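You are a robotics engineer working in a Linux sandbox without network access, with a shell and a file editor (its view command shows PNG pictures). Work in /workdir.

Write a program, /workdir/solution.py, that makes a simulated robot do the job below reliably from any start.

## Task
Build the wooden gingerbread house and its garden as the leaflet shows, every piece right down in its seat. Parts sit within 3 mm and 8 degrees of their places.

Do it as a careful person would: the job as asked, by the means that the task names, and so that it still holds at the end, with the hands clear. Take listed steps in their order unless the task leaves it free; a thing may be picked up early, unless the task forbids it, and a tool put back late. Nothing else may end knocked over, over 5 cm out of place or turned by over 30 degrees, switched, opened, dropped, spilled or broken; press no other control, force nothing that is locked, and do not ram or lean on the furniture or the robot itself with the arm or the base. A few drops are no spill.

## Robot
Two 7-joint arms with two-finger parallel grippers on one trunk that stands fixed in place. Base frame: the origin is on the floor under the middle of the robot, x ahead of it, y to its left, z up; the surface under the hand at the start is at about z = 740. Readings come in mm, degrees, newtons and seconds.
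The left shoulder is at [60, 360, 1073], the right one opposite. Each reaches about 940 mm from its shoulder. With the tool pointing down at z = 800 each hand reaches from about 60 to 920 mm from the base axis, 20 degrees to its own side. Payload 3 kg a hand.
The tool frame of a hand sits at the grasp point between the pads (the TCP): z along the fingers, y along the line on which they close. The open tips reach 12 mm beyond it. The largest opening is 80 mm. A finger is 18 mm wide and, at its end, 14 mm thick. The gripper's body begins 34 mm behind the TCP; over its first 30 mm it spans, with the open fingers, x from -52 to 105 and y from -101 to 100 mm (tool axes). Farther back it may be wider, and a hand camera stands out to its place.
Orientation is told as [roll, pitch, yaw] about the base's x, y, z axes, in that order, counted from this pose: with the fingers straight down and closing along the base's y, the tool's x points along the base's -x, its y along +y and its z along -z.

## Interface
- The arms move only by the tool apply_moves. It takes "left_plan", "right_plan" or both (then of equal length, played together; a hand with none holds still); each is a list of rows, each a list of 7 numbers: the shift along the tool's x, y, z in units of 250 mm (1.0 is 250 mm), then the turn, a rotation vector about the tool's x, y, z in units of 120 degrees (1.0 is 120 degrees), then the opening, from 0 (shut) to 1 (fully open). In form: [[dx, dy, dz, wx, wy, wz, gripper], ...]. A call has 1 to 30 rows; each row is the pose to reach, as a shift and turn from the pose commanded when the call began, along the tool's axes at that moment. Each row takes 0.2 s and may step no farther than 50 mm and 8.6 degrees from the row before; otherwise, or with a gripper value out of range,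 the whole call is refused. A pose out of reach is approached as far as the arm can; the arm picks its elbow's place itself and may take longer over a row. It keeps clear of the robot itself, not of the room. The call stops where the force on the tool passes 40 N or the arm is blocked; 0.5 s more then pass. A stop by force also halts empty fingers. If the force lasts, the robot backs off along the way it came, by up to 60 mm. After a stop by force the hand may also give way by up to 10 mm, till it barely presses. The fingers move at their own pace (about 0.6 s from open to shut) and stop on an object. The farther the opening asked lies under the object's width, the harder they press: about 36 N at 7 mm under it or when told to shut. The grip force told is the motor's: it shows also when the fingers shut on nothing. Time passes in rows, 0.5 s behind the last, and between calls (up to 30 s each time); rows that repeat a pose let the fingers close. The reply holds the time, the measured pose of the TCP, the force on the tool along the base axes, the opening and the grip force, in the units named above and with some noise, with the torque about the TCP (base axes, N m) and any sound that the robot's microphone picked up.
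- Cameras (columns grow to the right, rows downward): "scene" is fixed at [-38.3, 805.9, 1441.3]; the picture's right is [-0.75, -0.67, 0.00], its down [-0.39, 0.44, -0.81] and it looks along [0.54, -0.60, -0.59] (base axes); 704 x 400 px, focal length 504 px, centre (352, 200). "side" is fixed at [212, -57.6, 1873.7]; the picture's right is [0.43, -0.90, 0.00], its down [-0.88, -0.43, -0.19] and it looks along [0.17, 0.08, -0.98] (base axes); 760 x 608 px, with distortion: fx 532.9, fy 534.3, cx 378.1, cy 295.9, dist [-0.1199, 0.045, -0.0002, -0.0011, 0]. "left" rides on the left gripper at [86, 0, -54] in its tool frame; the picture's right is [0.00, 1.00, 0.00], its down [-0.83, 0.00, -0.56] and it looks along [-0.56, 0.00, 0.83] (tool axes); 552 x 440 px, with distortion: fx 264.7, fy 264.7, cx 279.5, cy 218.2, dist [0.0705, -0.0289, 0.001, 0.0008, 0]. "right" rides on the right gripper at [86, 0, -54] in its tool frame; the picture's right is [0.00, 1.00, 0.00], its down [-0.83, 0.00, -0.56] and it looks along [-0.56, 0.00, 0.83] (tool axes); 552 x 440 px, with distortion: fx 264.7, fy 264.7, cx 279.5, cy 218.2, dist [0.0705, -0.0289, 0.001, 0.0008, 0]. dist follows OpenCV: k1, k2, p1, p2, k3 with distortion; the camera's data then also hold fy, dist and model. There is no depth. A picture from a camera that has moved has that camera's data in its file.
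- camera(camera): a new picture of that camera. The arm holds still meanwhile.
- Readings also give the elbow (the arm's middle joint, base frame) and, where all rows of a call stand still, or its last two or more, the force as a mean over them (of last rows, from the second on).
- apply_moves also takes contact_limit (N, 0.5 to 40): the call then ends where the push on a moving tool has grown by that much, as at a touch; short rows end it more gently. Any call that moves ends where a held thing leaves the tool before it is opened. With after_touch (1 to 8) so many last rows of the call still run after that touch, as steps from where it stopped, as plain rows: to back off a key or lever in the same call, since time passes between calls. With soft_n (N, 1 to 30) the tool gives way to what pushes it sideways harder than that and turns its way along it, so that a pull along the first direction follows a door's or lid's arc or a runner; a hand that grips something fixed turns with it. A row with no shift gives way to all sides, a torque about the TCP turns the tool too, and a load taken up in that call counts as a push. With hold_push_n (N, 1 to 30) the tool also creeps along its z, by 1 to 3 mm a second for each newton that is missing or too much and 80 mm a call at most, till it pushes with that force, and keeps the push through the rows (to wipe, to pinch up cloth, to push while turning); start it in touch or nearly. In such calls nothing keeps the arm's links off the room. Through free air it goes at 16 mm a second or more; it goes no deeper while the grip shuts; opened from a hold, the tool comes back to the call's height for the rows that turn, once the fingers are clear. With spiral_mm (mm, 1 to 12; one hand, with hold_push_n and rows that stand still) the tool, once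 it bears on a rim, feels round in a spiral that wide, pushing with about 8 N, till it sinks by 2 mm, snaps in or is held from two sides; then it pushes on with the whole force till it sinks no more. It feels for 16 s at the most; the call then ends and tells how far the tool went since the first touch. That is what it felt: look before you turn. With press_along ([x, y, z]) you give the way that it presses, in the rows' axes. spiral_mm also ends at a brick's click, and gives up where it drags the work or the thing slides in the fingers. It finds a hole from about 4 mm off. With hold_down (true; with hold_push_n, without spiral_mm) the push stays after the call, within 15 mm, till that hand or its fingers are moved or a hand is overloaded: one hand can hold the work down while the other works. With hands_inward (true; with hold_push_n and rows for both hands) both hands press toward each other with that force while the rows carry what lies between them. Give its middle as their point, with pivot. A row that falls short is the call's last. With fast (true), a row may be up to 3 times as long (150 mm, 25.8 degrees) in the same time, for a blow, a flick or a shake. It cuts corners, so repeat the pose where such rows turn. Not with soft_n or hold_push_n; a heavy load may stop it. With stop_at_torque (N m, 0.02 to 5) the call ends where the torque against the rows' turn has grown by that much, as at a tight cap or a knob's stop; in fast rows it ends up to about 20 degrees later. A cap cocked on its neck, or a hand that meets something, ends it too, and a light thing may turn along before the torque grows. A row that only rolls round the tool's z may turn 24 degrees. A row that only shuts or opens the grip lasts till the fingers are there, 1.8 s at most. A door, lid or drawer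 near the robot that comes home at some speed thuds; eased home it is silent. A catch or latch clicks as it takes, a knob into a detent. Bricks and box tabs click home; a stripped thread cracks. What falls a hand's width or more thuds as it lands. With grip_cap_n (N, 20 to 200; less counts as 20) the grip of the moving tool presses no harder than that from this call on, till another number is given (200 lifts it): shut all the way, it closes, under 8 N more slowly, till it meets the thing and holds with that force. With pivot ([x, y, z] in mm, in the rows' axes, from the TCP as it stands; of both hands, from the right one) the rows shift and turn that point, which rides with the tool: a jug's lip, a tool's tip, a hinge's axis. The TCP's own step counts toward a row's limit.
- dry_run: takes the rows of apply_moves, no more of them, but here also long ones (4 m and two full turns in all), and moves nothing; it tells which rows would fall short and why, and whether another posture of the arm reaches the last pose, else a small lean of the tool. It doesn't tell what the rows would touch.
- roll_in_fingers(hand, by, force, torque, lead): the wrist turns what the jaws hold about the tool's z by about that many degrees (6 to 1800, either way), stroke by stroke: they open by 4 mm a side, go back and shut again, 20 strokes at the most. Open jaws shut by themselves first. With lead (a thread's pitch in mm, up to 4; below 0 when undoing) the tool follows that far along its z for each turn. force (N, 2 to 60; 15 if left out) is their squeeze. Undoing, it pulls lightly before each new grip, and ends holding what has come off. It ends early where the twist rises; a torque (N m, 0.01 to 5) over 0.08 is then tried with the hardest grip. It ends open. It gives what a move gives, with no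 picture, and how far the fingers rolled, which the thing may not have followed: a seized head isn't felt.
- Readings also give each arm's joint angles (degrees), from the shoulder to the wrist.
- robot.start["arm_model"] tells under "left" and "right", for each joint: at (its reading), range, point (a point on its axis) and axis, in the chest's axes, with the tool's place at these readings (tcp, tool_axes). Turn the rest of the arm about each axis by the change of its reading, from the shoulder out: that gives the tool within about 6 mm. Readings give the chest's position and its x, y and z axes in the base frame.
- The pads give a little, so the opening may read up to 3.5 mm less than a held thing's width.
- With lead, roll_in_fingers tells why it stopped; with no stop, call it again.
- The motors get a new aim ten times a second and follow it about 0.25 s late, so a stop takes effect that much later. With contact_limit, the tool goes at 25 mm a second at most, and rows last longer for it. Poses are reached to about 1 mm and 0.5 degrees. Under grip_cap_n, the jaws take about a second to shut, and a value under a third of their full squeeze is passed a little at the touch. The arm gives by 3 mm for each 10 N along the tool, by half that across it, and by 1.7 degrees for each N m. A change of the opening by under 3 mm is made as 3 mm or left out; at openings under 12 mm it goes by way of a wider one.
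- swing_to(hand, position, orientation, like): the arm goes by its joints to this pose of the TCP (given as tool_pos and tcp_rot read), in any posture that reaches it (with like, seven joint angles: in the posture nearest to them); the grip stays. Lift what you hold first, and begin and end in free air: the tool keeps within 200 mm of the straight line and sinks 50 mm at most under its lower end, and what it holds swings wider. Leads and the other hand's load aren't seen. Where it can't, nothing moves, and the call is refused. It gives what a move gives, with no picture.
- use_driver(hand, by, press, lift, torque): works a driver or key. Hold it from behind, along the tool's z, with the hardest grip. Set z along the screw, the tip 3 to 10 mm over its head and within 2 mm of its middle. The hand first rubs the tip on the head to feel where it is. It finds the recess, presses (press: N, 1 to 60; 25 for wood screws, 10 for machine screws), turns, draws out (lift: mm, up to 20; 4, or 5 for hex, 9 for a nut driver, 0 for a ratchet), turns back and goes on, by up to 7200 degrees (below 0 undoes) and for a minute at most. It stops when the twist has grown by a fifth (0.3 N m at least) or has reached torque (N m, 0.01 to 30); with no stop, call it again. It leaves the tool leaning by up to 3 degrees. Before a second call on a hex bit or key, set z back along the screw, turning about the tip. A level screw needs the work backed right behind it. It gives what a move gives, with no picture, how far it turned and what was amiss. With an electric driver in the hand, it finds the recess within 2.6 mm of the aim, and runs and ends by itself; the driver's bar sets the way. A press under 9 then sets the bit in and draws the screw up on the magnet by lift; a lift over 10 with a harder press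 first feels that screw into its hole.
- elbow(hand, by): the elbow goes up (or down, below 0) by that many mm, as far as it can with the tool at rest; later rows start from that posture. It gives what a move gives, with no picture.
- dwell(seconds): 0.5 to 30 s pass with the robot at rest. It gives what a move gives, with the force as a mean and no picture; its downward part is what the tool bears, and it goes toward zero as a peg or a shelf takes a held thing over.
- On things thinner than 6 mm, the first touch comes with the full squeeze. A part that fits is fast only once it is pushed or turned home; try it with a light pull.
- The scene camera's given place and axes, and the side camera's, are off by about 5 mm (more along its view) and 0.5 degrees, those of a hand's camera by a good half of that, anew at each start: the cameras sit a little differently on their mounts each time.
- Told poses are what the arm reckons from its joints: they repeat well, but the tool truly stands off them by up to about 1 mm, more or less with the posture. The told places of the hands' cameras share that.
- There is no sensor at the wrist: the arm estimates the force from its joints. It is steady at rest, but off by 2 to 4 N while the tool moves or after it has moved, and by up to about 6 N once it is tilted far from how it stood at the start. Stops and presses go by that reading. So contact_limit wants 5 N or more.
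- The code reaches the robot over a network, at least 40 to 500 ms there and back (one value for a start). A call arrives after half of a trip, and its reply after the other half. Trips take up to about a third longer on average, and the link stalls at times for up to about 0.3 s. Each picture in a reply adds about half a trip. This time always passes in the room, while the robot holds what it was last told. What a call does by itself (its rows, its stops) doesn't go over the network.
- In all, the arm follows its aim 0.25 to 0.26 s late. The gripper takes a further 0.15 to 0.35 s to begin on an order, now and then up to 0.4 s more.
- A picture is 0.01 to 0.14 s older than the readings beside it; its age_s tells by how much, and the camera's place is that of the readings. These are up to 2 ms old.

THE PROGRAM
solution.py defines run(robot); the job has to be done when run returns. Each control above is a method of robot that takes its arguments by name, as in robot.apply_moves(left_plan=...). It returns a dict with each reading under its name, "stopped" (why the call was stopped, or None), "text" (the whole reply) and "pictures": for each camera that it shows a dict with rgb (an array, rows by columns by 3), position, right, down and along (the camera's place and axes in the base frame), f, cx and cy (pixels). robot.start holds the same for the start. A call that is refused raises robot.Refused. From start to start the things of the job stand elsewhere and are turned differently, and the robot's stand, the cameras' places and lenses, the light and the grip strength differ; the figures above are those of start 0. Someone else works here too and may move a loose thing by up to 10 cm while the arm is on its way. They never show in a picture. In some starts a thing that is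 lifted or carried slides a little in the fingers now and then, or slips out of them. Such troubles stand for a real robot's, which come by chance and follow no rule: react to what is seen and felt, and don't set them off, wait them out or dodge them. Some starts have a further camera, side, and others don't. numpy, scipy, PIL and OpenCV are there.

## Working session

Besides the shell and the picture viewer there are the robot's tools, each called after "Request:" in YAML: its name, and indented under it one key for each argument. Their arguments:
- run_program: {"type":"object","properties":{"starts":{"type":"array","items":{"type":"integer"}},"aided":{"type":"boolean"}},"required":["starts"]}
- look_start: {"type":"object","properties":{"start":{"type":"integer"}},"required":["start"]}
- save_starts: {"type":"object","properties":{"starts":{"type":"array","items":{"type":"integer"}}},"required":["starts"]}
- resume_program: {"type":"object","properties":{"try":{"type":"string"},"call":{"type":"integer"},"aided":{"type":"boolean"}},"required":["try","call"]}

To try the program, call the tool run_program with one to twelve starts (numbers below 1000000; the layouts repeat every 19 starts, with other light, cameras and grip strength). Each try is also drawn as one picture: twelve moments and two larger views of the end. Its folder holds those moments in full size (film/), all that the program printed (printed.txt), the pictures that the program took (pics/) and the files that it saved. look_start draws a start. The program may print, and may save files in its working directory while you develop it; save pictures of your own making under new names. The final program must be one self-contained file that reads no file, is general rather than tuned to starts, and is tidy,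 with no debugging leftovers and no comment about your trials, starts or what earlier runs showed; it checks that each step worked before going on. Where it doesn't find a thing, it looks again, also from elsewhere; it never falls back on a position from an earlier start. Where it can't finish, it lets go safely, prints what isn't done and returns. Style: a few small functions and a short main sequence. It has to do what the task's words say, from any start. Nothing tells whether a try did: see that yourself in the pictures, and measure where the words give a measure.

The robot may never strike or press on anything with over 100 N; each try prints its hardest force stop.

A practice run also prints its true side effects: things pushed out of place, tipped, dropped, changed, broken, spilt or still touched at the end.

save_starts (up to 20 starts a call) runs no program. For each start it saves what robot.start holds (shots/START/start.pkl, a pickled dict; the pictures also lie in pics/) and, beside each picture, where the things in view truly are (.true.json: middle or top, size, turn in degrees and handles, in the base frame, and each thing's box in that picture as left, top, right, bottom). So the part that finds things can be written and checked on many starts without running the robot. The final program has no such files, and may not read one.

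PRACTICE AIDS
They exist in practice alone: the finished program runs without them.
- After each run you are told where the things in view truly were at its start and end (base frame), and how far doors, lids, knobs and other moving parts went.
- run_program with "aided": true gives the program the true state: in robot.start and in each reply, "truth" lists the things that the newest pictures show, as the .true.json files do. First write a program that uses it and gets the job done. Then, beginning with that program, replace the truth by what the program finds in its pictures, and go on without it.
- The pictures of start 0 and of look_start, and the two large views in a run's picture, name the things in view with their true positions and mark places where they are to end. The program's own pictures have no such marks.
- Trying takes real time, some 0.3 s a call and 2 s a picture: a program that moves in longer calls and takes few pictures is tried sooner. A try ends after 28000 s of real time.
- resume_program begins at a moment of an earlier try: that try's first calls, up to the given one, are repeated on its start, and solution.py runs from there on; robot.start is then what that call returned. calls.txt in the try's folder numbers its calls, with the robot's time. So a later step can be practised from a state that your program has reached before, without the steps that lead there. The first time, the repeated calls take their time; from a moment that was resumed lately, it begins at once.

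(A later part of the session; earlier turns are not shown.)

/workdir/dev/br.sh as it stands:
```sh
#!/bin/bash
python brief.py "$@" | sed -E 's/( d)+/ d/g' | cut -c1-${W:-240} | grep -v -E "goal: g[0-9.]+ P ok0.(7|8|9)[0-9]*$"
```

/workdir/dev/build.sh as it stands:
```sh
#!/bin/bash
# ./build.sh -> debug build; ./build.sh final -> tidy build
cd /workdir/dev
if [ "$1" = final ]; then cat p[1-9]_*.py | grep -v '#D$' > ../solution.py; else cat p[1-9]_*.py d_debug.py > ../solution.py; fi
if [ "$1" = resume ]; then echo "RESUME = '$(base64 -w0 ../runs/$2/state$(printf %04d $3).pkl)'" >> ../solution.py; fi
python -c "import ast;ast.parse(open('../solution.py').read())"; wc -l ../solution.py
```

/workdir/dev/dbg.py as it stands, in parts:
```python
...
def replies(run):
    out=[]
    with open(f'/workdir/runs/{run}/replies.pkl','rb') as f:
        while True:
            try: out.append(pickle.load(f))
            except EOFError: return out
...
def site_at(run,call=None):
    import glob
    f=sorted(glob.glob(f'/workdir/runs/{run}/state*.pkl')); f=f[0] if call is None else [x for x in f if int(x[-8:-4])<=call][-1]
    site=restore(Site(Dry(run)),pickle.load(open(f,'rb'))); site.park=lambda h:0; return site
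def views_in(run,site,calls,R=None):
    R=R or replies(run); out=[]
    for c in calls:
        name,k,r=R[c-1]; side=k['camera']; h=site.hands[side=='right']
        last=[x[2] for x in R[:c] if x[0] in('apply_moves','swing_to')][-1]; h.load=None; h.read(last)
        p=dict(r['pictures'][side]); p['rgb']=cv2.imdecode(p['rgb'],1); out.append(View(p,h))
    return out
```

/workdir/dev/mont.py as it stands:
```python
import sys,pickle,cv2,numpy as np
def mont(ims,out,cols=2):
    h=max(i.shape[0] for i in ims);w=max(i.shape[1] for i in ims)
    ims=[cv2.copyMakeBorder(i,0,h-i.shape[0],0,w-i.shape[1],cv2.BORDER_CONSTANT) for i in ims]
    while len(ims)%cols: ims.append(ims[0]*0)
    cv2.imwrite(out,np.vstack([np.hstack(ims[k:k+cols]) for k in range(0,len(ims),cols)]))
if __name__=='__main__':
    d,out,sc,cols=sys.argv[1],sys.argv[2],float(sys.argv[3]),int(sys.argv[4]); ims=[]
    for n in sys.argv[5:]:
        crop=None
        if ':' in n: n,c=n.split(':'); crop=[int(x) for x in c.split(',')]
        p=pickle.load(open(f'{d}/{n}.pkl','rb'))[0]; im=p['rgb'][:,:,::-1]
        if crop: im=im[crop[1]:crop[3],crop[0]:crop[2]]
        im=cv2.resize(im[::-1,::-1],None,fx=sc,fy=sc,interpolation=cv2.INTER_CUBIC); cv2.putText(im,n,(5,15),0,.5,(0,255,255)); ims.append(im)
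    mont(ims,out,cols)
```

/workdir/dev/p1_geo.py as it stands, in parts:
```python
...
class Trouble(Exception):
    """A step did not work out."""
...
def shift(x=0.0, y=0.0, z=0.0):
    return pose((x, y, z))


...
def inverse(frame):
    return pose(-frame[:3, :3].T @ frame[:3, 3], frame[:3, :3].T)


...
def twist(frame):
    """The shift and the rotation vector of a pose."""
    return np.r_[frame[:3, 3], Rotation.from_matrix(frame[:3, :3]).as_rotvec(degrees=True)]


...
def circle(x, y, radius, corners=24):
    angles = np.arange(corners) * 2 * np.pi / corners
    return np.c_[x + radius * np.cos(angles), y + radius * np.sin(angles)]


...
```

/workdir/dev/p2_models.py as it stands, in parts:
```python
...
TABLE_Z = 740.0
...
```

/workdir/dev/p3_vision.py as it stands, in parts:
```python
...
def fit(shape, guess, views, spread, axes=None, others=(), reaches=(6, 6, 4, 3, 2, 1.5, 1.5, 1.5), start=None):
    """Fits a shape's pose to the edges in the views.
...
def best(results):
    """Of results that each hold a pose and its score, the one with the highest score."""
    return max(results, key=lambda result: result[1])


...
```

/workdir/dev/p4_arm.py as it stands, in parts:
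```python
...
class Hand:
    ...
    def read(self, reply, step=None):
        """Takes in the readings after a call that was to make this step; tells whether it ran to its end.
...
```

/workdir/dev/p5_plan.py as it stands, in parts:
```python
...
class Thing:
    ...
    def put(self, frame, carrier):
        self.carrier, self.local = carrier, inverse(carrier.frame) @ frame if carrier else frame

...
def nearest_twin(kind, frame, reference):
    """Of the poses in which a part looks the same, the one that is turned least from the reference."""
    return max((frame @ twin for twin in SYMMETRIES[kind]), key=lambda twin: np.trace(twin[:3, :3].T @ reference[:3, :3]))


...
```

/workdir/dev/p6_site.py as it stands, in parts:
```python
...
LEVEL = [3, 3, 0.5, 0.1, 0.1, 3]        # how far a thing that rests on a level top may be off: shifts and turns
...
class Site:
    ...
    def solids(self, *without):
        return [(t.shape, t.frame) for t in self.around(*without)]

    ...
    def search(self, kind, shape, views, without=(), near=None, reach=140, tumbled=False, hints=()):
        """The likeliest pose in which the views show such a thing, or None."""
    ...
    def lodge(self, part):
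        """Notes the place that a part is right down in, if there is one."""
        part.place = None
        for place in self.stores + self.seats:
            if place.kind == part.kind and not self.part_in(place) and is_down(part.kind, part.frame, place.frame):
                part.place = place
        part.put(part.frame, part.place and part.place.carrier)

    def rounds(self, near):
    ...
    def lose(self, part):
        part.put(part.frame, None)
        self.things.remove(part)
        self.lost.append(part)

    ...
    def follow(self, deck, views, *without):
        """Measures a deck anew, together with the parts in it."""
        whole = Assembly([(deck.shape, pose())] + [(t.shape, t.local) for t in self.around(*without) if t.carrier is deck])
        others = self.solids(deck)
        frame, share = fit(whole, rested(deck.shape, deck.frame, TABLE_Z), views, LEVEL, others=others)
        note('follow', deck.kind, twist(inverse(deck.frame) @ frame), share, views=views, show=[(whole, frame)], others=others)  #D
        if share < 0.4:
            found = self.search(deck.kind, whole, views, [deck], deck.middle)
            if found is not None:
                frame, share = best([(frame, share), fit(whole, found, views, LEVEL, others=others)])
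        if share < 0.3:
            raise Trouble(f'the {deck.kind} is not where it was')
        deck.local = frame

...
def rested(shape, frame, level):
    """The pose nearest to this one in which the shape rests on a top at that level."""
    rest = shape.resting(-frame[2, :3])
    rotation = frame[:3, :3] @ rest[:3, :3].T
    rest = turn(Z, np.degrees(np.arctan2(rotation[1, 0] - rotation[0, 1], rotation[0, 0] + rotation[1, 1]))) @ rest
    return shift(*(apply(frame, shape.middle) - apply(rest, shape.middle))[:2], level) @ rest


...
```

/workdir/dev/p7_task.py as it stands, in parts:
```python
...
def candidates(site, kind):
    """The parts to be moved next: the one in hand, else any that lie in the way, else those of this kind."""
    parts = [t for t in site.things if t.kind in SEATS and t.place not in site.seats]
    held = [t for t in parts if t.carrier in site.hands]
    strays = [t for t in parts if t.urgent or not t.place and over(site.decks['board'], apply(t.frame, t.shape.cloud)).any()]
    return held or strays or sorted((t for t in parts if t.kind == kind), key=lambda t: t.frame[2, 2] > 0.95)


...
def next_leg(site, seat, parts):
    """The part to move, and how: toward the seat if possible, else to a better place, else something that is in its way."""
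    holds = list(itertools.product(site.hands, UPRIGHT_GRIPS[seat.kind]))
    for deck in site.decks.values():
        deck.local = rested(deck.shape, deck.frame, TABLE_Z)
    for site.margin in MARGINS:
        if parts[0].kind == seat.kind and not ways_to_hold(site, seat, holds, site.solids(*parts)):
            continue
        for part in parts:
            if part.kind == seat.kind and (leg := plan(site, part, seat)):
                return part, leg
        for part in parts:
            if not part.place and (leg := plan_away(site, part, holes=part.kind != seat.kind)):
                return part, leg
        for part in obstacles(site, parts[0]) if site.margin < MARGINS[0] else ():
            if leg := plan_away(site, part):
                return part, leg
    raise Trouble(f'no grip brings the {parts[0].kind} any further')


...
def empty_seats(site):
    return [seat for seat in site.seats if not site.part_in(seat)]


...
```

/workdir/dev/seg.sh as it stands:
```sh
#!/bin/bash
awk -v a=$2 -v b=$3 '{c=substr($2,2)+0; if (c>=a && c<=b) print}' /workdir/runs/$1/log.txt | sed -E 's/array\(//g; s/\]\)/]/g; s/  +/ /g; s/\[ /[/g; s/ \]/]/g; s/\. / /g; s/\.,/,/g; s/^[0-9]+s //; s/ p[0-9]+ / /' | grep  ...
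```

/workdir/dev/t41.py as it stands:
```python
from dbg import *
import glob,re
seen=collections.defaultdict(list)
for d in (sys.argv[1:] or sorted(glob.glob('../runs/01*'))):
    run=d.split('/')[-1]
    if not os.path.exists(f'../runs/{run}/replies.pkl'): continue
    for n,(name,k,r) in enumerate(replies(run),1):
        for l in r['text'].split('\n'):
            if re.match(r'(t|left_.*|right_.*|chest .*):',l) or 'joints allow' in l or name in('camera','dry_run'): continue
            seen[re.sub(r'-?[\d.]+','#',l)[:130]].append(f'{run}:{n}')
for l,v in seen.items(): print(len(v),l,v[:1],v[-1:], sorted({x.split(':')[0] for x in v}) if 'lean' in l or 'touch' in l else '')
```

View /workdir/runs/017_start18/ov0021.jpg

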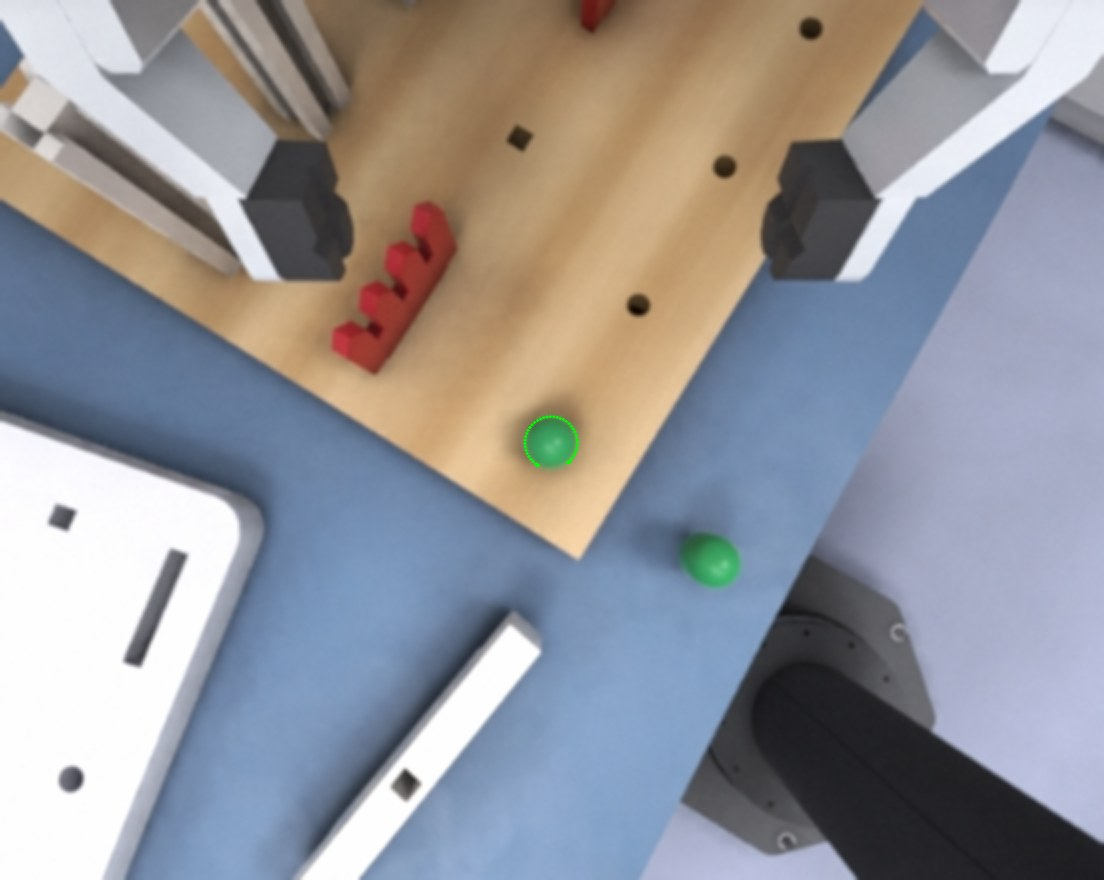

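```bash
cd /workdir/dev; grep -n "search tray\|search board\|TROUBLE" ../runs/017_start16/log.txt | cut -c1-220
```

```text
1:32s c22 p10 search tray [(array([ 436., -353.,  789.]), 1.0, 0.4), (array([ 432., -358.,  789.]), 1.0, 0.27), (array([ 433., -349.,  789.]), 1.0, 0.2), (array([ 436., -353.,  790.]), 1.0, 0.09)]  #1
3:32s c22 p10 search board [(array([505., -20., 750.]), 1.0, 1.18), (array([508., -20., 749.]), 1.0, 1.11), (array([508., -19., 750.]), 1.0, 1.09), (array([506., -20., 750.]), 1.0, 1.05)]  #3
28:129s c54 p24 search tray [(array([ 365., -432.,  789.]), 1.0, 0.05), (array([ 366., -432.,  789.]), 1.0, 0.04), (array([ 339., -395.,  789.]), 1.0, -0.0), (array([ 332., -393.,  789.]), 1.0, -0.01)]  #20
32:136s c58 p24 TROUBLE the fingers missed the post 
35:148s c64 p25 search tray [(array([ 439., -359.,  789.]), 1.0, 0.67), (array([ 436., -373.,  789.]), 1.0, 0.06), (array([ 568., -433.,  789.]), 1.0, 0.03), (array([ 550., -350.,  789.]), 1.0, 0.02)]  #25
78:243s c129 p37 TROUBLE the post slipped out of the fingers 
248:717s c413 p103 search board [(array([383.,  46., 818.]), 1.0, -0.0), (array([495.,  45., 818.]), 1.0, -0.02), (array([396.,  43., 819.]), 1.0, -0.02), (array([553.,  68., 819.]), 1.0, -0.03)]  #188
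```

```bash
cd /workdir/dev; ./seg.sh 017_start16 20 72 zzz 200; ./seg.sh 017_start16 405 425 zzz 200
```

```text
c22 search tray [([436, -353, 789.], 1.0, 0.4), ([432, -358, 789.], 1.0, 0.27), ([433, -349, 789.], 1.0, 0.2), ([436, -353, 790.], 1.0, 0.09)] #1
c22 search rack [([555, 231, 806.], 1.0, 0.62), ([554, 231, 806.], 1.0, 0.61), ([554, 231, 806.], 1.0, 0.6), ([554, 231, 806.], 1.0, 0.58)] #2
c22 search board [([505, -20, 750.], 1.0, 1.18), ([508, -20, 749.], 1.0, 1.11), ([508, -19, 750.], 1.0, 1.09), ([506, -20, 750.], 1.0, 1.05)] #3
c22 search leaflet [([782, -93, 870.], 1.0, 1.15), ([782, -93, 870.], 1.0, 1.14), ([782, -93, 869.], 1.0, 1.13), ([783, -93, 870.], 1.0, 1.09)] #4
c48 mount left [-1.24 -1.32 -3.49 -0.09 -0.02 0.28] [0 -0.01 0.25] [-0.18 0.24] 
c48 mount right [-5.01 -4.43 5.36 -0.15 -0.34 0.28] [0.77 -1.06 -0.37] [-0.14 0.22] 
c48 follow tray [0.7 2.3 -0.05 0.45 0.11 0.19] 0.47 #5
c48 follow rack [0.15 0.41 -0.02 0.16 0.27 -0.25] 0.83 #6
c48 follow board [0.03 -0.05 -0.08 0.01 -0.06 -0.06] 0.97 #7
c48 refit leaflet [1.65 2.3 3.34 -0.52 0.06 0.3] 0.91 #8
c48 search roof [([340, 339, 757.], 1.0, 1.14), ([340, 339, 757.], 1.0, 1.13), ([365, 194, 756.], 1.0, 1.09), ([365, 194, 756.], 1.0, 1.09)] #9
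c48 search roof [([365, 194, 756.], 1.0, 1.09), ([365, 194, 756.], 1.0, 1.09), ([365, 194, 756.], 1.0, 1.08), ([365, 194, 756.], 1.0, 1.08)] #10
c48 search beam [([366, -22, 753.], 1.0, 1.63), ([366, -22, 753.], 1.0, 1.63), ([366, -22, 753.], 1.0, 1.63), ([366, -22, 753.], 1.0, 1.63)] #11
c48 search chimney [([670, -345, 764.], 1.0, 0.64), ([670, -345, 764.], 1.0, 0.63), ([670, -345, 764.], 1.0, 0.6), ([670, -345, 764.], 1.0, 0.6)] #12
c48 search gumdrop [([292, -160, 756.], 1.0, 0.9), ([292, -160, 756.], 1.0, 0.86), ([344, 100, 756.], 1.0, 0.86), ([292, -160, 756.], 1.0, 0.85)] #13
c48 search gumdrop [([344, 100, 757.], 1.0, 0.87), ([344, 100, 756.], 1.0, 0.85), ([344, 100, 756.], 1.0, 0.84), ([344, 100, 757.], 1.0, 0.8)] #14
c48 search gumdrop [([340, -193, 757.], 1.0, 0.73), ([340, -193, 757.], 1.0, 0.73), ([627, -288, 756.], 1.0, 0.72), ([340, -193, 757.], 1.0, 0.72)] #15
c48 search gumdrop [([627, -288, 756.], 1.0, 0.73), ([627, -288, 756.], 1.0, 0.73), ([627, -288, 756.], 1.0, 0.73), ([627, -288, 756.], 1.0, 0.69)] #16
c48 ahead chimney [670.43 -344.59 763.71] 0.01 0.01 
c48 ahead gumdrop [292.27 -160.22 756.18] 0.0 0.0 
c48 ahead gumdrop [343.97 100.32 756.5] 0.0 0.0 
c48 ahead gumdrop [340.12 -193.06 756.66] 0.0 0.0 
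c48 ahead gumdrop [627.38 -287.51 756.28] 0.0 0.0 
c49 LEG post left 0.0 20 0.25 [0 0 59 0 -0 0.] goal 
c52 follow tray [-0.94 0.5 0.22 -0.01 -0.07 0.04] 0.4 #17
c52 refit post [0.17 0.05 -0.06 0.07 -0.09 -0.09] 0.53 #18
c54 follow tray [0.1 0.26 0.2 0.03 0.01 0.04] 0.4 #19
c54 search tray [([365, -432, 789.], 1.0, 0.05), ([366, -432, 789.], 1.0, 0.04), ([339, -395, 789.], 1.0, -0.0), ([332, -393, 789.], 1.0, -0.01)] #20
c54 refit post [0.04 -0.06 -0.06 0.02 0.08 -0.47] 0.53 #21
c54 follow tray [-0.03 -0.1 -0.16 0.01 -0.08 -0.05] 0.4 #22
c54 refit post [-0.07 0.1 0 0.05 -0.05 0.46] 0.54 #23
c58 TROUBLE the fingers missed the post 
c60 LEG post left 0.0 20 0.25 [0 0 59 0 -0 0.] goal 
c64 follow tray [-0.03 -0.58 0.17 0.03 -0.16 0.02] 0.36 #24
c64 search tray [([439, -359, 789.], 1.0, 0.67), ([436, -373, 789.], 1.0, 0.06), ([568, -433, 789.], 1.0, 0.03), ([550, -350, 789.], 1.0, 0.02)] #25
c64 refit post [0.23 0.16 0.03 0.18 0.07 0.5] 0.89 #26
c65 LEG post left 0.0 20 0.25 [0 0 59 0 -0 0.] goal 
c68 follow tray [0.21 -0.02 0.33 -0.01 -0.11 -0.04] 0.9 #27
c68 refit post [0.17 -0.01 -0.11 -0.05 -0.15 -0.3] 0.91 #28
c70 follow tray [-0.09 0.01 -0.16 -0 0.03 0.01] 0.88 #29
c70 refit post [0.22 -0.05 -0.05 -0.1 -0.24 -0.09] 0.87 #30
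c70 follow tray [0.04 -0.01 0.07 0.02 -0.02 0.01] 0.89 #31
c70 refit post [0.06 0.05 -0.19 0.03 0.05 0.02] 0.91 #32
c406 gripped roof 16.8 [0.21 0.19 0.33 -0.09 -0.15 -0.21] 
c409 load roof [-0.07 0.02 -0.22 -0.19 0.1 0.02] 0.92 still 0.92 #181
c411 load roof [-0 0.01 0.01 0.01 0.03 0.01] 0.91 still 0.91 #182
c411 follow board [0.46 0.14 -1.13 -0.26 -0.18 -0.12] 0.7 #183
c411 refit gable [-0.16 0.08 0.01 0.1 0.14 0.21] 0.65 #184
c411 refit gable [0.51 0.3 0.02 0.1 -0.04 0.05] 0.72 #185
c413 load roof [0.01 0 -0.01 0 0.01 -0.] 0.9 still 0.9 #186
c413 follow board [0.39 0.4 0.39 0.23 0.25 0.13] 0.36 #187
c413 search board [([383, 46, 818.], 1.0, -0.0), ([495, 45, 818.], 1.0, -0.02), ([396, 43, 819.], 1.0, -0.02), ([553, 68, 819.], 1.0, -0.03)] #188
c413 refit gable [0.51 -0.3 0.08 -0.21 -0.48 0.78] 0.59 #189
c413 refit gable [-0.18 -0.26 -0.05 -0.14 -0.35 -1.02] 0.57 #190
c417 pushed roof True [-0.31 -0.54 0.59 -0.15 -0.36 -0.19] 
c418 load roof [0.04 0.01 -0.04 0.04 0.03 -0.03] 0.9 still 0.9 #191
c422 follow board [-0.11 -0.6 -0.3 -0.24 -0.23 -0.16] 0.5 #192
c422 refit roof [0.34 -0.62 0.68 0.31 -0.11 -0.15] 0.9 #193
c422 left roof 0.9 1 [0.33 -0.62 0.68 0.31 -0.11 -0.15] 
c423 LEG chimney right 0.0 24 0.25 [0 0 30 0 -0 0.] goal 
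```

```bash
cd /workdir/dev; cat ovs.py; python ovs.py 017_start16 1 5 19 20 21 22
```

```text
import sys,cv2,numpy as np
run=sys.argv[1]; args=sys.argv[2:]; crop=None
if ',' in args[0]: crop=list(map(int,args[0].split(','))); args=args[1:]
ims=[]
for a in args:
    im=cv2.imread(f'/workdir/runs/{run}/ov{int(a):04d}.jpg')
    if crop: im=im[crop[1]:crop[3],crop[0]:crop[2]]
    im=np.ascontiguousarray(im); cv2.putText(im,a,(5,30),0,1,(0,255,255),2); ims.append(im)
n=len(ims); c=min(n,2 if n in(2,4) else 3)
while len(ims)%c: ims.append(ims[0]*0)
M=np.vstack([np.hstack(ims[k:k+c]) for k in range(0,len(ims),c)]); s=min(1,1400/M.shape[1],1100/M.shape[0])
cv2.imwrite('/tmp/m.png',cv2.resize(M,None,fx=s,fy=s,interpolation=cv2.INTER_AREA))
```

View /tmp/m.png

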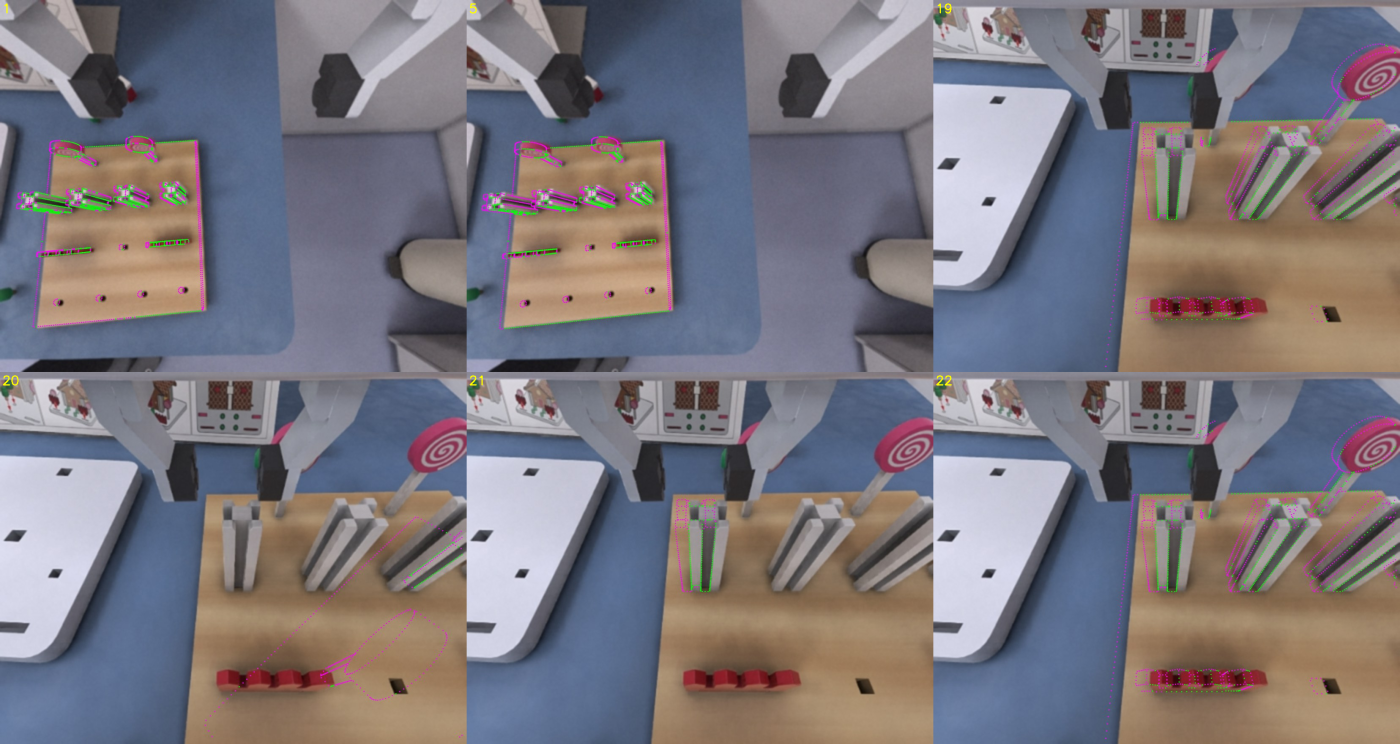

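```bash
cd /workdir/runs; for r in 0{09,10,11,12,13,14,15,16,17}_start*; do [ -f $r/log.txt ] && awk -v r=$r '/search (tray|rack|board)/ {c=substr($2,2)+0; if (c>30) print r, substr($0,1,110)}' $r/log.txt; done; python - <<'E'
import glob,re,collections,numpy as np
S=collections.defaultdict(list)
for f in glob.glob('/workdir/runs/01[5-7]_start*/log.txt'):
    for l in open(f):
        m=re.search(r'follow (\w+) \[.*\] ([\d.]+)',l)
        if m: S[m[1]].append(float(m[2]))
for k,v in S.items(): print(k,len(v),np.percentile(v,[0,1,5,25,50]))
E
```

```text
012_start5 1002s c529 p140 search board [(array([515., 270., 819.]), 1.0, -0.0), (array([597., 263., 819.]), 1.0, -0.01),
012_start5 1031s c539 p141 search board [(array([571., 292., 819.]), 1.0, 0.14), (array([571., 292., 819.]), 1.0, 0.03), 
017_start16 129s c54 p24 search tray [(array([ 365., -432.,  789.]), 1.0, 0.05), (array([ 366., -432.,  789.]), 1.0, 0.04)
017_start16 148s c64 p25 search tray [(array([ 439., -359.,  789.]), 1.0, 0.67), (array([ 436., -373.,  789.]), 1.0, 0.06)
017_start16 717s c413 p103 search board [(array([383.,  46., 818.]), 1.0, -0.0), (array([495.,  45., 818.]), 1.0, -0.02), 
tray 318 [0.36   0.4119 0.77   0.81   0.84  ]
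rack 156 [0.72  0.761 0.78  0.83  0.87 ]
board 731 [0.36  0.543 0.66  0.76  0.82 ]
```

```bash
cd /workdir/dev; python - <<'E'
import re
p='p6_site.py'; s=open(p).read()
s=s.replace('''        part.put(part.frame, part.place and part.place.carrier)
''','''        frame = nearest_twin(part.kind, part.place.frame, part.frame) if part.place else part.frame
        part.put(frame, part.place and part.place.carrier)
''')
old=s[s.index("        others = self.solids(deck)\n        frame, share = fit(whole"):s.index("        if share < 0.3:\n            raise Trouble(f'the {deck.kind} is not")]
new='''        others, guess = self.solids(deck), rested(deck.shape, deck.frame, TABLE_Z)
        frame, share = fit(whole, guess, views, LEVEL, others=others)
        note('follow', deck.kind, twist(inverse(deck.frame) @ frame), share, views=views, show=[(whole, frame)], others=others)  #D
        if share < 0.6:
            guesses = [guess @ shift(*aside) for aside in circle(0, 0, 6, 6)]
            guesses += [self.search(deck.kind, whole, views, [deck], deck.middle)] if share < 0.45 else []
            refits = [fit(whole, start, views, LEVEL, others=others) for start in guesses if start is not None]
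            if best(refits)[1] > share + 0.12:
                frame, share = best(refits)
                note('REFOLLOW', deck.kind, twist(inverse(deck.frame) @ frame), share, views=views, show=[(whole, frame)], others=others)  #D
'''
s=s.replace(old,new)
open(p,'w').write(s)
p='p7_task.py'; s=open(p).read()
s=s.replace('''    raise Trouble(f'no grip brings the {parts[0].kind} any further')
''','''    if parts[0].carrier not in site.hands:
        site.lose(parts[0])
    raise Trouble(f'no grip brings the {parts[0].kind} any further')
''')
open(p,'w').write(s)
E
cat > t55.py <<'E'
from dbg import *
import dbg
VERBOSE=True
run='017_start16'; site=site_at(run,49); R=replies(run)
cams=[i+1 for i,r in enumerate(R) if r[0]=='camera']
def note(*a,**k): print(*a)
for calls in ([c for c in cams if c<=48],[52],[54],[52,54]):
    site=site_at(run,49)
    v=views_in(run,site,calls,R); t=time.time(); site.follow(site.decks['tray'],v); print(len(v),site.decks['tray'].frame[:3,3],time.time()-t)
E
OMP_NUM_THREADS=1 python t55.py
```

```text
22 [ 438.96 -359.13  758.35] 7.184680461883545
1 [ 439.17 -358.95  758.15] 1.8666701316833496
1 [ 439.41 -358.96  758.49] 1.0723228454589844
2 [ 439.24 -358.92  758.25] 2.5486538410186768
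```

```bash
cd /workdir/dev; OMP_NUM_THREADS=1 python - <<'E'
from dbg import *
site=site_at('017_start18',566); p=[t for t in site.things if t.kind=='gumdrop' and t.place not in site.seats][0]
site.lodge(p); print(p.frame[:3,3]); seat=empty_seats(site)[0]
part,leg=next_leg(site,seat,candidates(site,seat.kind)); print(leg.cost,leg.hand.side)
E
./build.sh
```

```text
[ 503.08 -124.37  758.  ]
3.3580246913580294 left
2096 ../solution.py
```

Request:
run_program:
  starts: [19,20,21,23]

```text
start 19: the program ran to its end; ended at 1328 s after 720 calls; force stops 0; side effects: none; picture: runs/018_start19/film.png
truly, at the start (base frame, mm): snowy base board middle [541.0, 77.0, 749.0], turned -86.0 degrees; grooved corner post middle [548.0, -125.0, 787.0], turned -90.0 degrees; grooved corner post middle [548.0, -185.0, 787.0], turned -90.0 degrees; grooved corner post middle [548.0, -245.0, 787.0], turned -90.0 degrees; grooved corner post middle [548.0, -305.0, 787.0], turned -90.0 degrees; window wall middle [534.0, 326.0, 788.0], turned -77.0 degrees; window wall middle [583.0, 337.0, 788.0], turned -77.0 degrees; door gable middle [631.0, 349.0, 809.0], turned -77.0 degrees; door gable middle [680.0, 360.0, 809.0], turned -77.0 degrees; white ridge beam middle [362.0, 145.0, 753.0], turned -14.0 degrees; roof panel middle [403.0, 338.0, 756.0], turned -19.0 degrees; roof panel middle [577.0, 555.0, 756.0], turned -56.0 degrees; red chimney middle [356.0, -199.0, 763.0], turned -59.0 degrees; wooden lollipop middle [618.0, -165.0, 791.0], turned -90.0 degrees; wooden lollipop middle [618.0, -265.0, 791.0], turned -90.0 degrees; wooden gumdrop middle [694.0, -229.0, 756.0], turned -172.0 degrees
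truly, at the end (base frame, mm): snowy base board middle [541.0, 77.0, 749.0], turned -86.0 degrees; grooved corner post middle [616.0, 138.0, 787.0], turned -86.0 degrees; grooved corner post middle [624.0, 29.0, 787.0], turned 95.0 degrees; grooved corner post middle [526.0, 132.0, 787.0], turned -86.0 degrees; grooved corner post middle [534.0, 22.0, 787.0], turned -86.0 degrees; window wall middle [571.0, 135.0, 801.0], turned -176.0 degrees; window wall middle [579.0, 25.0, 801.0], turned 4.0 degrees; door gable middle [530.0, 77.0, 822.0], turned -86.0 degrees; door gable middle [620.0, 84.0, 822.0], turned -86.0 degrees; white ridge beam middle [575.0, 80.0, 883.0], turned -85.0 degrees; roof panel middle [580.0, 31.0, 868.0], turned 95.0 degrees; roof panel middle [571.0, 130.0, 868.0], turned 95.0 degrees; red chimney middle [575.0, 80.0, 908.0], turned -85.0 degrees; wooden lollipop middle [488.0, 180.0, 791.0], turned -86.0 degrees; wooden lollipop middle [503.0, -32.0, 791.0], turned -86.0 degrees; wooden gumdrop middle [456.0, 98.0, 762.0], turned 29.0 degrees
Trying again: the gable slipped out of the fingers.
Trying again: the chimney slipped out of the fingers.
The house and its garden are built.

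start 20: the program ran to its end; ended at 1426 s after 803 calls; force stops 0; side effects: none; picture: runs/018_start20/film.png
truly, at the start (base frame, mm): snowy base board middle [673.0, 49.0, 749.0], turned -179.0 degrees; grooved corner post middle [603.0, -188.0, 787.0], turned -94.0 degrees; grooved corner post middle [600.0, -247.0, 787.0], turned -94.0 degrees; grooved corner post middle [596.0, -307.0, 787.0], turned -94.0 degrees; grooved corner post middle [592.0, -367.0, 787.0], turned -94.0 degrees; window wall middle [621.0, 364.0, 788.0], turned -107.0 degrees; window wall middle [668.0, 350.0, 788.0], turned -107.0 degrees; door gable middle [716.0, 335.0, 809.0], turned -107.0 degrees; door gable middle [764.0, 321.0, 809.0], turned -107.0 degrees; white ridge beam middle [471.0, 16.0, 753.0], turned -178.0 degrees; roof panel middle [469.0, 281.0, 756.0], turned -156.0 degrees; roof panel middle [486.0, 442.0, 756.0], turned 160.0 degrees; red chimney middle [428.0, -23.0, 763.0], turned 139.0 degrees; wooden lollipop middle [671.0, -232.0, 791.0], turned -94.0 degrees; wooden lollipop middle [665.0, -332.0, 791.0], turned -94.0 degrees; wooden gumdrop middle [430.0, 143.0, 756.0], turned 87.0 degrees
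truly, at the end (base frame, mm): snowy base board middle [673.0, 49.0, 749.0], turned -179.0 degrees; grooved corner post middle [730.0, -30.0, 787.0], turned 91.0 degrees; grooved corner post middle [620.0, -33.0, 787.0], turned -178.0 degrees; grooved corner post middle [728.0, 60.0, 787.0], turned -179.0 degrees; grooved corner post middle [618.0, 57.0, 787.0], turned -179.0 degrees; window wall middle [729.0, 14.0, 801.0], turned -88.0 degrees; window wall middle [618.0, 12.0, 801.0], turned 91.0 degrees; door gable middle [675.0, -31.0, 822.0], turned -179.0 degrees; door gable middle [672.0, 59.0, 822.0], turned -178.0 degrees; white ridge beam middle [674.0, 15.0, 883.0], turned -178.0 degrees; roof panel middle [624.0, 12.0, 868.0], turned -178.0 degrees; roof panel middle [723.0, 17.0, 868.0], turned -178.0 degrees; red chimney middle [674.0, 15.0, 908.0], turned 1.0 degrees; wooden lollipop middle [778.0, 96.0, 791.0], turned -178.0 degrees; wooden lollipop middle [566.0, 91.0, 791.0], turned -179.0 degrees; wooden gumdrop middle [699.0, 96.0, 762.0], turned 112.0 degrees
Trying again: the post slipped out of the fingers.
Trying again: the chimney slipped out of the fingers.
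Trying again: the lollipop slipped out of the fingers.
Trying again: the fence slipped out of the fingers.
The house and its garden are built.

start 21: the program ran to its end; ended at 1147 s after 627 calls; force stops 0; side effects: none; picture: runs/018_start21/film.png
truly, at the start (base frame, mm): snowy base board middle [578.0, 30.0, 749.0], turned -90.0 degrees; grooved corner post middle [600.0, -203.0, 787.0], turned -90.0 degrees; grooved corner post middle [600.0, -263.0, 787.0], turned -90.0 degrees; grooved corner post middle [599.0, -323.0, 787.0], turned -90.0 degrees; grooved corner post middle [599.0, -383.0, 787.0], turned -90.0 degrees; window wall middle [576.0, 315.0, 788.0], turned -94.0 degrees; window wall middle [626.0, 311.0, 788.0], turned -94.0 degrees; door gable middle [676.0, 308.0, 809.0], turned -94.0 degrees; door gable middle [726.0, 305.0, 809.0], turned -94.0 degrees; white ridge beam middle [412.0, 60.0, 753.0], turned 161.0 degrees; roof panel middle [419.0, 251.0, 756.0], turned -4.0 degrees; roof panel middle [473.0, 426.0, 756.0], turned 14.0 degrees; red chimney middle [391.0, -356.0, 763.0], turned -127.0 degrees; wooden lollipop middle [670.0, -244.0, 791.0], turned -90.0 degrees; wooden lollipop middle [669.0, -344.0, 791.0], turned -90.0 degrees; wooden gumdrop middle [559.0, -138.0, 756.0], turned 45.0 degrees
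truly, at the end (base frame, mm): snowy base board middle [578.0, 30.0, 749.0], turned -90.0 degrees; grooved corner post middle [658.0, 85.0, 787.0], turned -90.0 degrees; grooved corner post middle [658.0, -25.0, 787.0], turned -90.0 degrees; grooved corner post middle [568.0, 85.0, 787.0], turned -90.0 degrees; grooved corner post middle [568.0, -25.0, 787.0], turned -91.0 degrees; window wall middle [614.0, 85.0, 801.0], turned -180.0 degrees; window wall middle [613.0, -24.0, 801.0], turned -180.0 degrees; door gable middle [658.0, 31.0, 822.0], turned -90.0 degrees; door gable middle [569.0, 30.0, 822.0], turned -90.0 degrees; white ridge beam middle [614.0, 31.0, 883.0], turned 91.0 degrees; roof panel middle [614.0, -19.0, 869.0], turned 91.0 degrees; roof panel middle [613.0, 80.0, 869.0], turned -89.0 degrees; red chimney middle [614.0, 31.0, 908.0], turned -179.0 degrees; wooden lollipop middle [533.0, 136.0, 791.0], turned 90.0 degrees; wooden lollipop middle [533.0, -76.0, 791.0], turned -90.0 degrees; wooden gumdrop middle [495.0, 57.0, 762.0], turned -62.0 degrees
The house and its garden are built.

start 23: the program ran to its end; ended at 1024 s after 619 calls; force stops 0; side effects: none; picture: runs/018_start23/film.png
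truly, at the start (base frame, mm): snowy base board middle [643.0, 85.0, 749.0], turned -88.0 degrees; grooved corner post middle [672.0, -112.0, 787.0], turned -96.0 degrees; grooved corner post middle [666.0, -172.0, 787.0], turned -96.0 degrees; grooved corner post middle [660.0, -232.0, 787.0], turned -96.0 degrees; grooved corner post middle [654.0, -291.0, 787.0], turned -96.0 degrees; window wall middle [628.0, 369.0, 788.0], turned -87.0 degrees; window wall middle [678.0, 372.0, 788.0], turned -87.0 degrees; door gable middle [728.0, 374.0, 809.0], turned -87.0 degrees; door gable middle [778.0, 377.0, 809.0], turned -87.0 degrees; white ridge beam middle [477.0, 117.0, 753.0], turned -161.0 degrees; roof panel middle [485.0, 338.0, 756.0], turned -15.0 degrees; roof panel middle [508.0, 482.0, 756.0], turned 70.0 degrees; red chimney middle [548.0, -375.0, 763.0], turned 112.0 degrees; wooden lollipop middle [738.0, -159.0, 791.0], turned -96.0 degrees; wooden lollipop middle [728.0, -259.0, 791.0], turned -96.0 degrees; wooden gumdrop middle [628.0, -401.0, 756.0], turned -104.0 degrees
truly, at the end (base frame, mm): snowy base board middle [643.0, 85.0, 749.0], turned -88.0 degrees; grooved corner post middle [721.0, 143.0, 787.0], turned 92.0 degrees; grooved corner post middle [725.0, 33.0, 787.0], turned -88.0 degrees; grooved corner post middle [631.0, 140.0, 787.0], turned -88.0 degrees; grooved corner post middle [635.0, 30.0, 787.0], turned -179.0 degrees; window wall middle [676.0, 142.0, 801.0], turned 2.0 degrees; window wall middle [680.0, 31.0, 801.0], turned 2.0 degrees; door gable middle [723.0, 88.0, 822.0], turned -88.0 degrees; door gable middle [633.0, 85.0, 822.0], turned -88.0 degrees; white ridge beam middle [678.0, 87.0, 884.0],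 turned -88.0 degrees; roof panel middle [677.0, 136.0, 868.0], turned -88.0 degrees; roof panel middle [679.0, 37.0, 868.0], turned 92.0 degrees; red chimney middle [677.0, 86.0, 908.0], turned -178.0 degrees; wooden lollipop middle [594.0, 190.0, 791.0], turned 92.0 degrees; wooden lollipop middle [601.0, -22.0, 791.0], turned -88.0 degrees; wooden gumdrop middle [561.0, 56.0, 762.0], turned 126.0 degrees
The house and its garden are built.
```

```bash
cd /workdir/dev; ls ../runs/018_start19 | grep -v "^ov\|^state"; ls ../runs/018_start19/film; W=420 ./br.sh 018_start19 018_start20 018_start21 018_start23; python t41.py ../runs/018_start*
```

```text
calls.txt
film
film.png
log.txt
pics
printed.txt
replies.pkl
solution.py
start.pkl
00_0s.png
01_53s.png
02_96s.png
03_171s.png
04_240s.png
05_339s.png
06_421s.png
07_578s.png
08_798s.png
09_989s.png
10_1157s.png
11_1328s.png
== 018_start19
c206 gable l c0.0 w6 goal: g5.7 [c217 apply_moves stopped in row 2 (left hand): the held thing left the tool] !!c217 the gable slipped out of the fingers S(gable [631,347,808] z1.0 0.83 #99) S(gable [631,347,808] z1.0 0.86 #100)
c376 chimney l c0.0 w24 goal: g23.4 [c387 apply_moves stopped in row 4 (left hand): the held thing left the tool] !!c387 the chimney slipped out of the fingers S(chimney [350,-165,752] z0.09 0.98 #175) S(chimney [350,-165,751] z0.06 0.93 #176)
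c417 chimney l c14.0 w46 spot: g45.9
c440 chimney l c5.9 w24 goal: g23.4 x F11.91 x F11.37 @ F0.77 ok0.71
1328s c720 p176 END cpu 315.56 wall 1441.65 rss 627
== 018_start20
c42 post l c0.0 w20 goal: g19.7 [c55 apply_moves stopped in row 7 (left hand): the held thing left the tool] !!c55 the post slipped out of the fingers S(post [737,-110,750] z0.0 1.45 #24) S(post [738,-110,750] z-0.0 1.63 #25)
c367 chimney l c0.0 w24 goal: g23.5 [c381 apply_moves stopped in row 8 (left hand): the held thing left the tool] !!c381 the chimney slipped out of the fingers S(chimney [469,27,751] z0.07 0.92 #171) S(chimney [469,27,751] z0.06 0.84 #172)
c430 lollipop r c6.8 w10 hole: g9.7 [c442 apply_moves stopped in row 5 (right hand): the held thing left the too] !!c442 the lollipop slipped out of the fingers S(lollipop [572,-263,770] z0.18 1.16 #197) S(lollipop [572,-263,770] z0.19 1.17 #198)
c466 lollipop r c14.6 w10 hole: g9.7 x F0.27 ok0.78/7
c504 lollipop r c9.6 w10 hole: g9.7 P ok0.79
c585 gumdrop l c12.3 w18 goal: g16.8 x F11.49 x F11.5 @ F-1.11 ok0.72
c669 gumdrop r c8.8 w18 goal: g16.8 x F-0.26 ok0.83
c697 fence l c3.7 w56 goal: g55.6 [c710 apply_moves stopped in row 16 (left hand): the held thing left the too] [c710 ['heard: thud']] !!c710 the fence slipped out of the fingers S(fence [820,-80,764] z1.0 0.42 #298) S(fence [820,-80,764] z1.0 0.43 #299)
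c750 fence r c11.8 w56 goal: g55.4 M[-1,0,4,0,0,0]
c767 fence r c0.5 w56 goal: P ok0.84
1426s c803 p197 END cpu 324.11 wall 1525.79 rss 592
== 018_start21
c252 beam l c0.0 w14 goal: g13.8 x F4.88 x F6.42 @ F-0.78 ok0.81
c416 gumdrop r c19.2 w8 hand: g6.4 g16.8
c451 gumdrop l c6.7 w18 goal: P ok0.83
c468 gumdrop r c10.3 w18 goal: g16.8 P ok0.64
1147s c627 p144 END cpu 264.87 wall 1293.85 rss 635
== 018_start23
c331 chimney r c0.0 w24 goal: g23.4 M[-3,0,3,0,1,0]
c347 chimney r c0.0 w24 goal: P ok0.73
c412 gumdrop r c20.1 w8 hand: g7.0 g16.8
c444 gumdrop l c6.9 w18 goal: P ok0.8
1024s c619 p140 END cpu 254.09 wall 1220.69 rss 612
48 stopped in row # (left hand): the force on the tool changed by as much as was asked; the commanded pose now lies on the row's line ['018_start19:68'] ['018_start23:593'] 
36 stopped in row # (right hand): the force on the tool changed by as much as was asked; the commanded pose now lies on the row's lin ['018_start19:146'] ['018_start23:564'] 
5 stopped in row # (left hand): the held thing left the tool; the commanded pose is now the measured one ['018_start19:217'] ['018_start20:710'] 
3 the left tool went since the first touch: [#, #, #] ['018_start19:470'] ['018_start21:280'] ['018_start19', '018_start20', '018_start21']
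3 stopped in row # (left hand): it sank and bears again, or is held from two sides; the commanded pose is now the measured one ['018_start19:470'] ['018_start21:280'] 
1 stopped in row # (right hand): the held thing left the tool; the commanded pose is now the measured one ['018_start20:442'] ['018_start20:442'] 
1 heard: thud ['018_start20:710'] ['018_start20:710'] 
```

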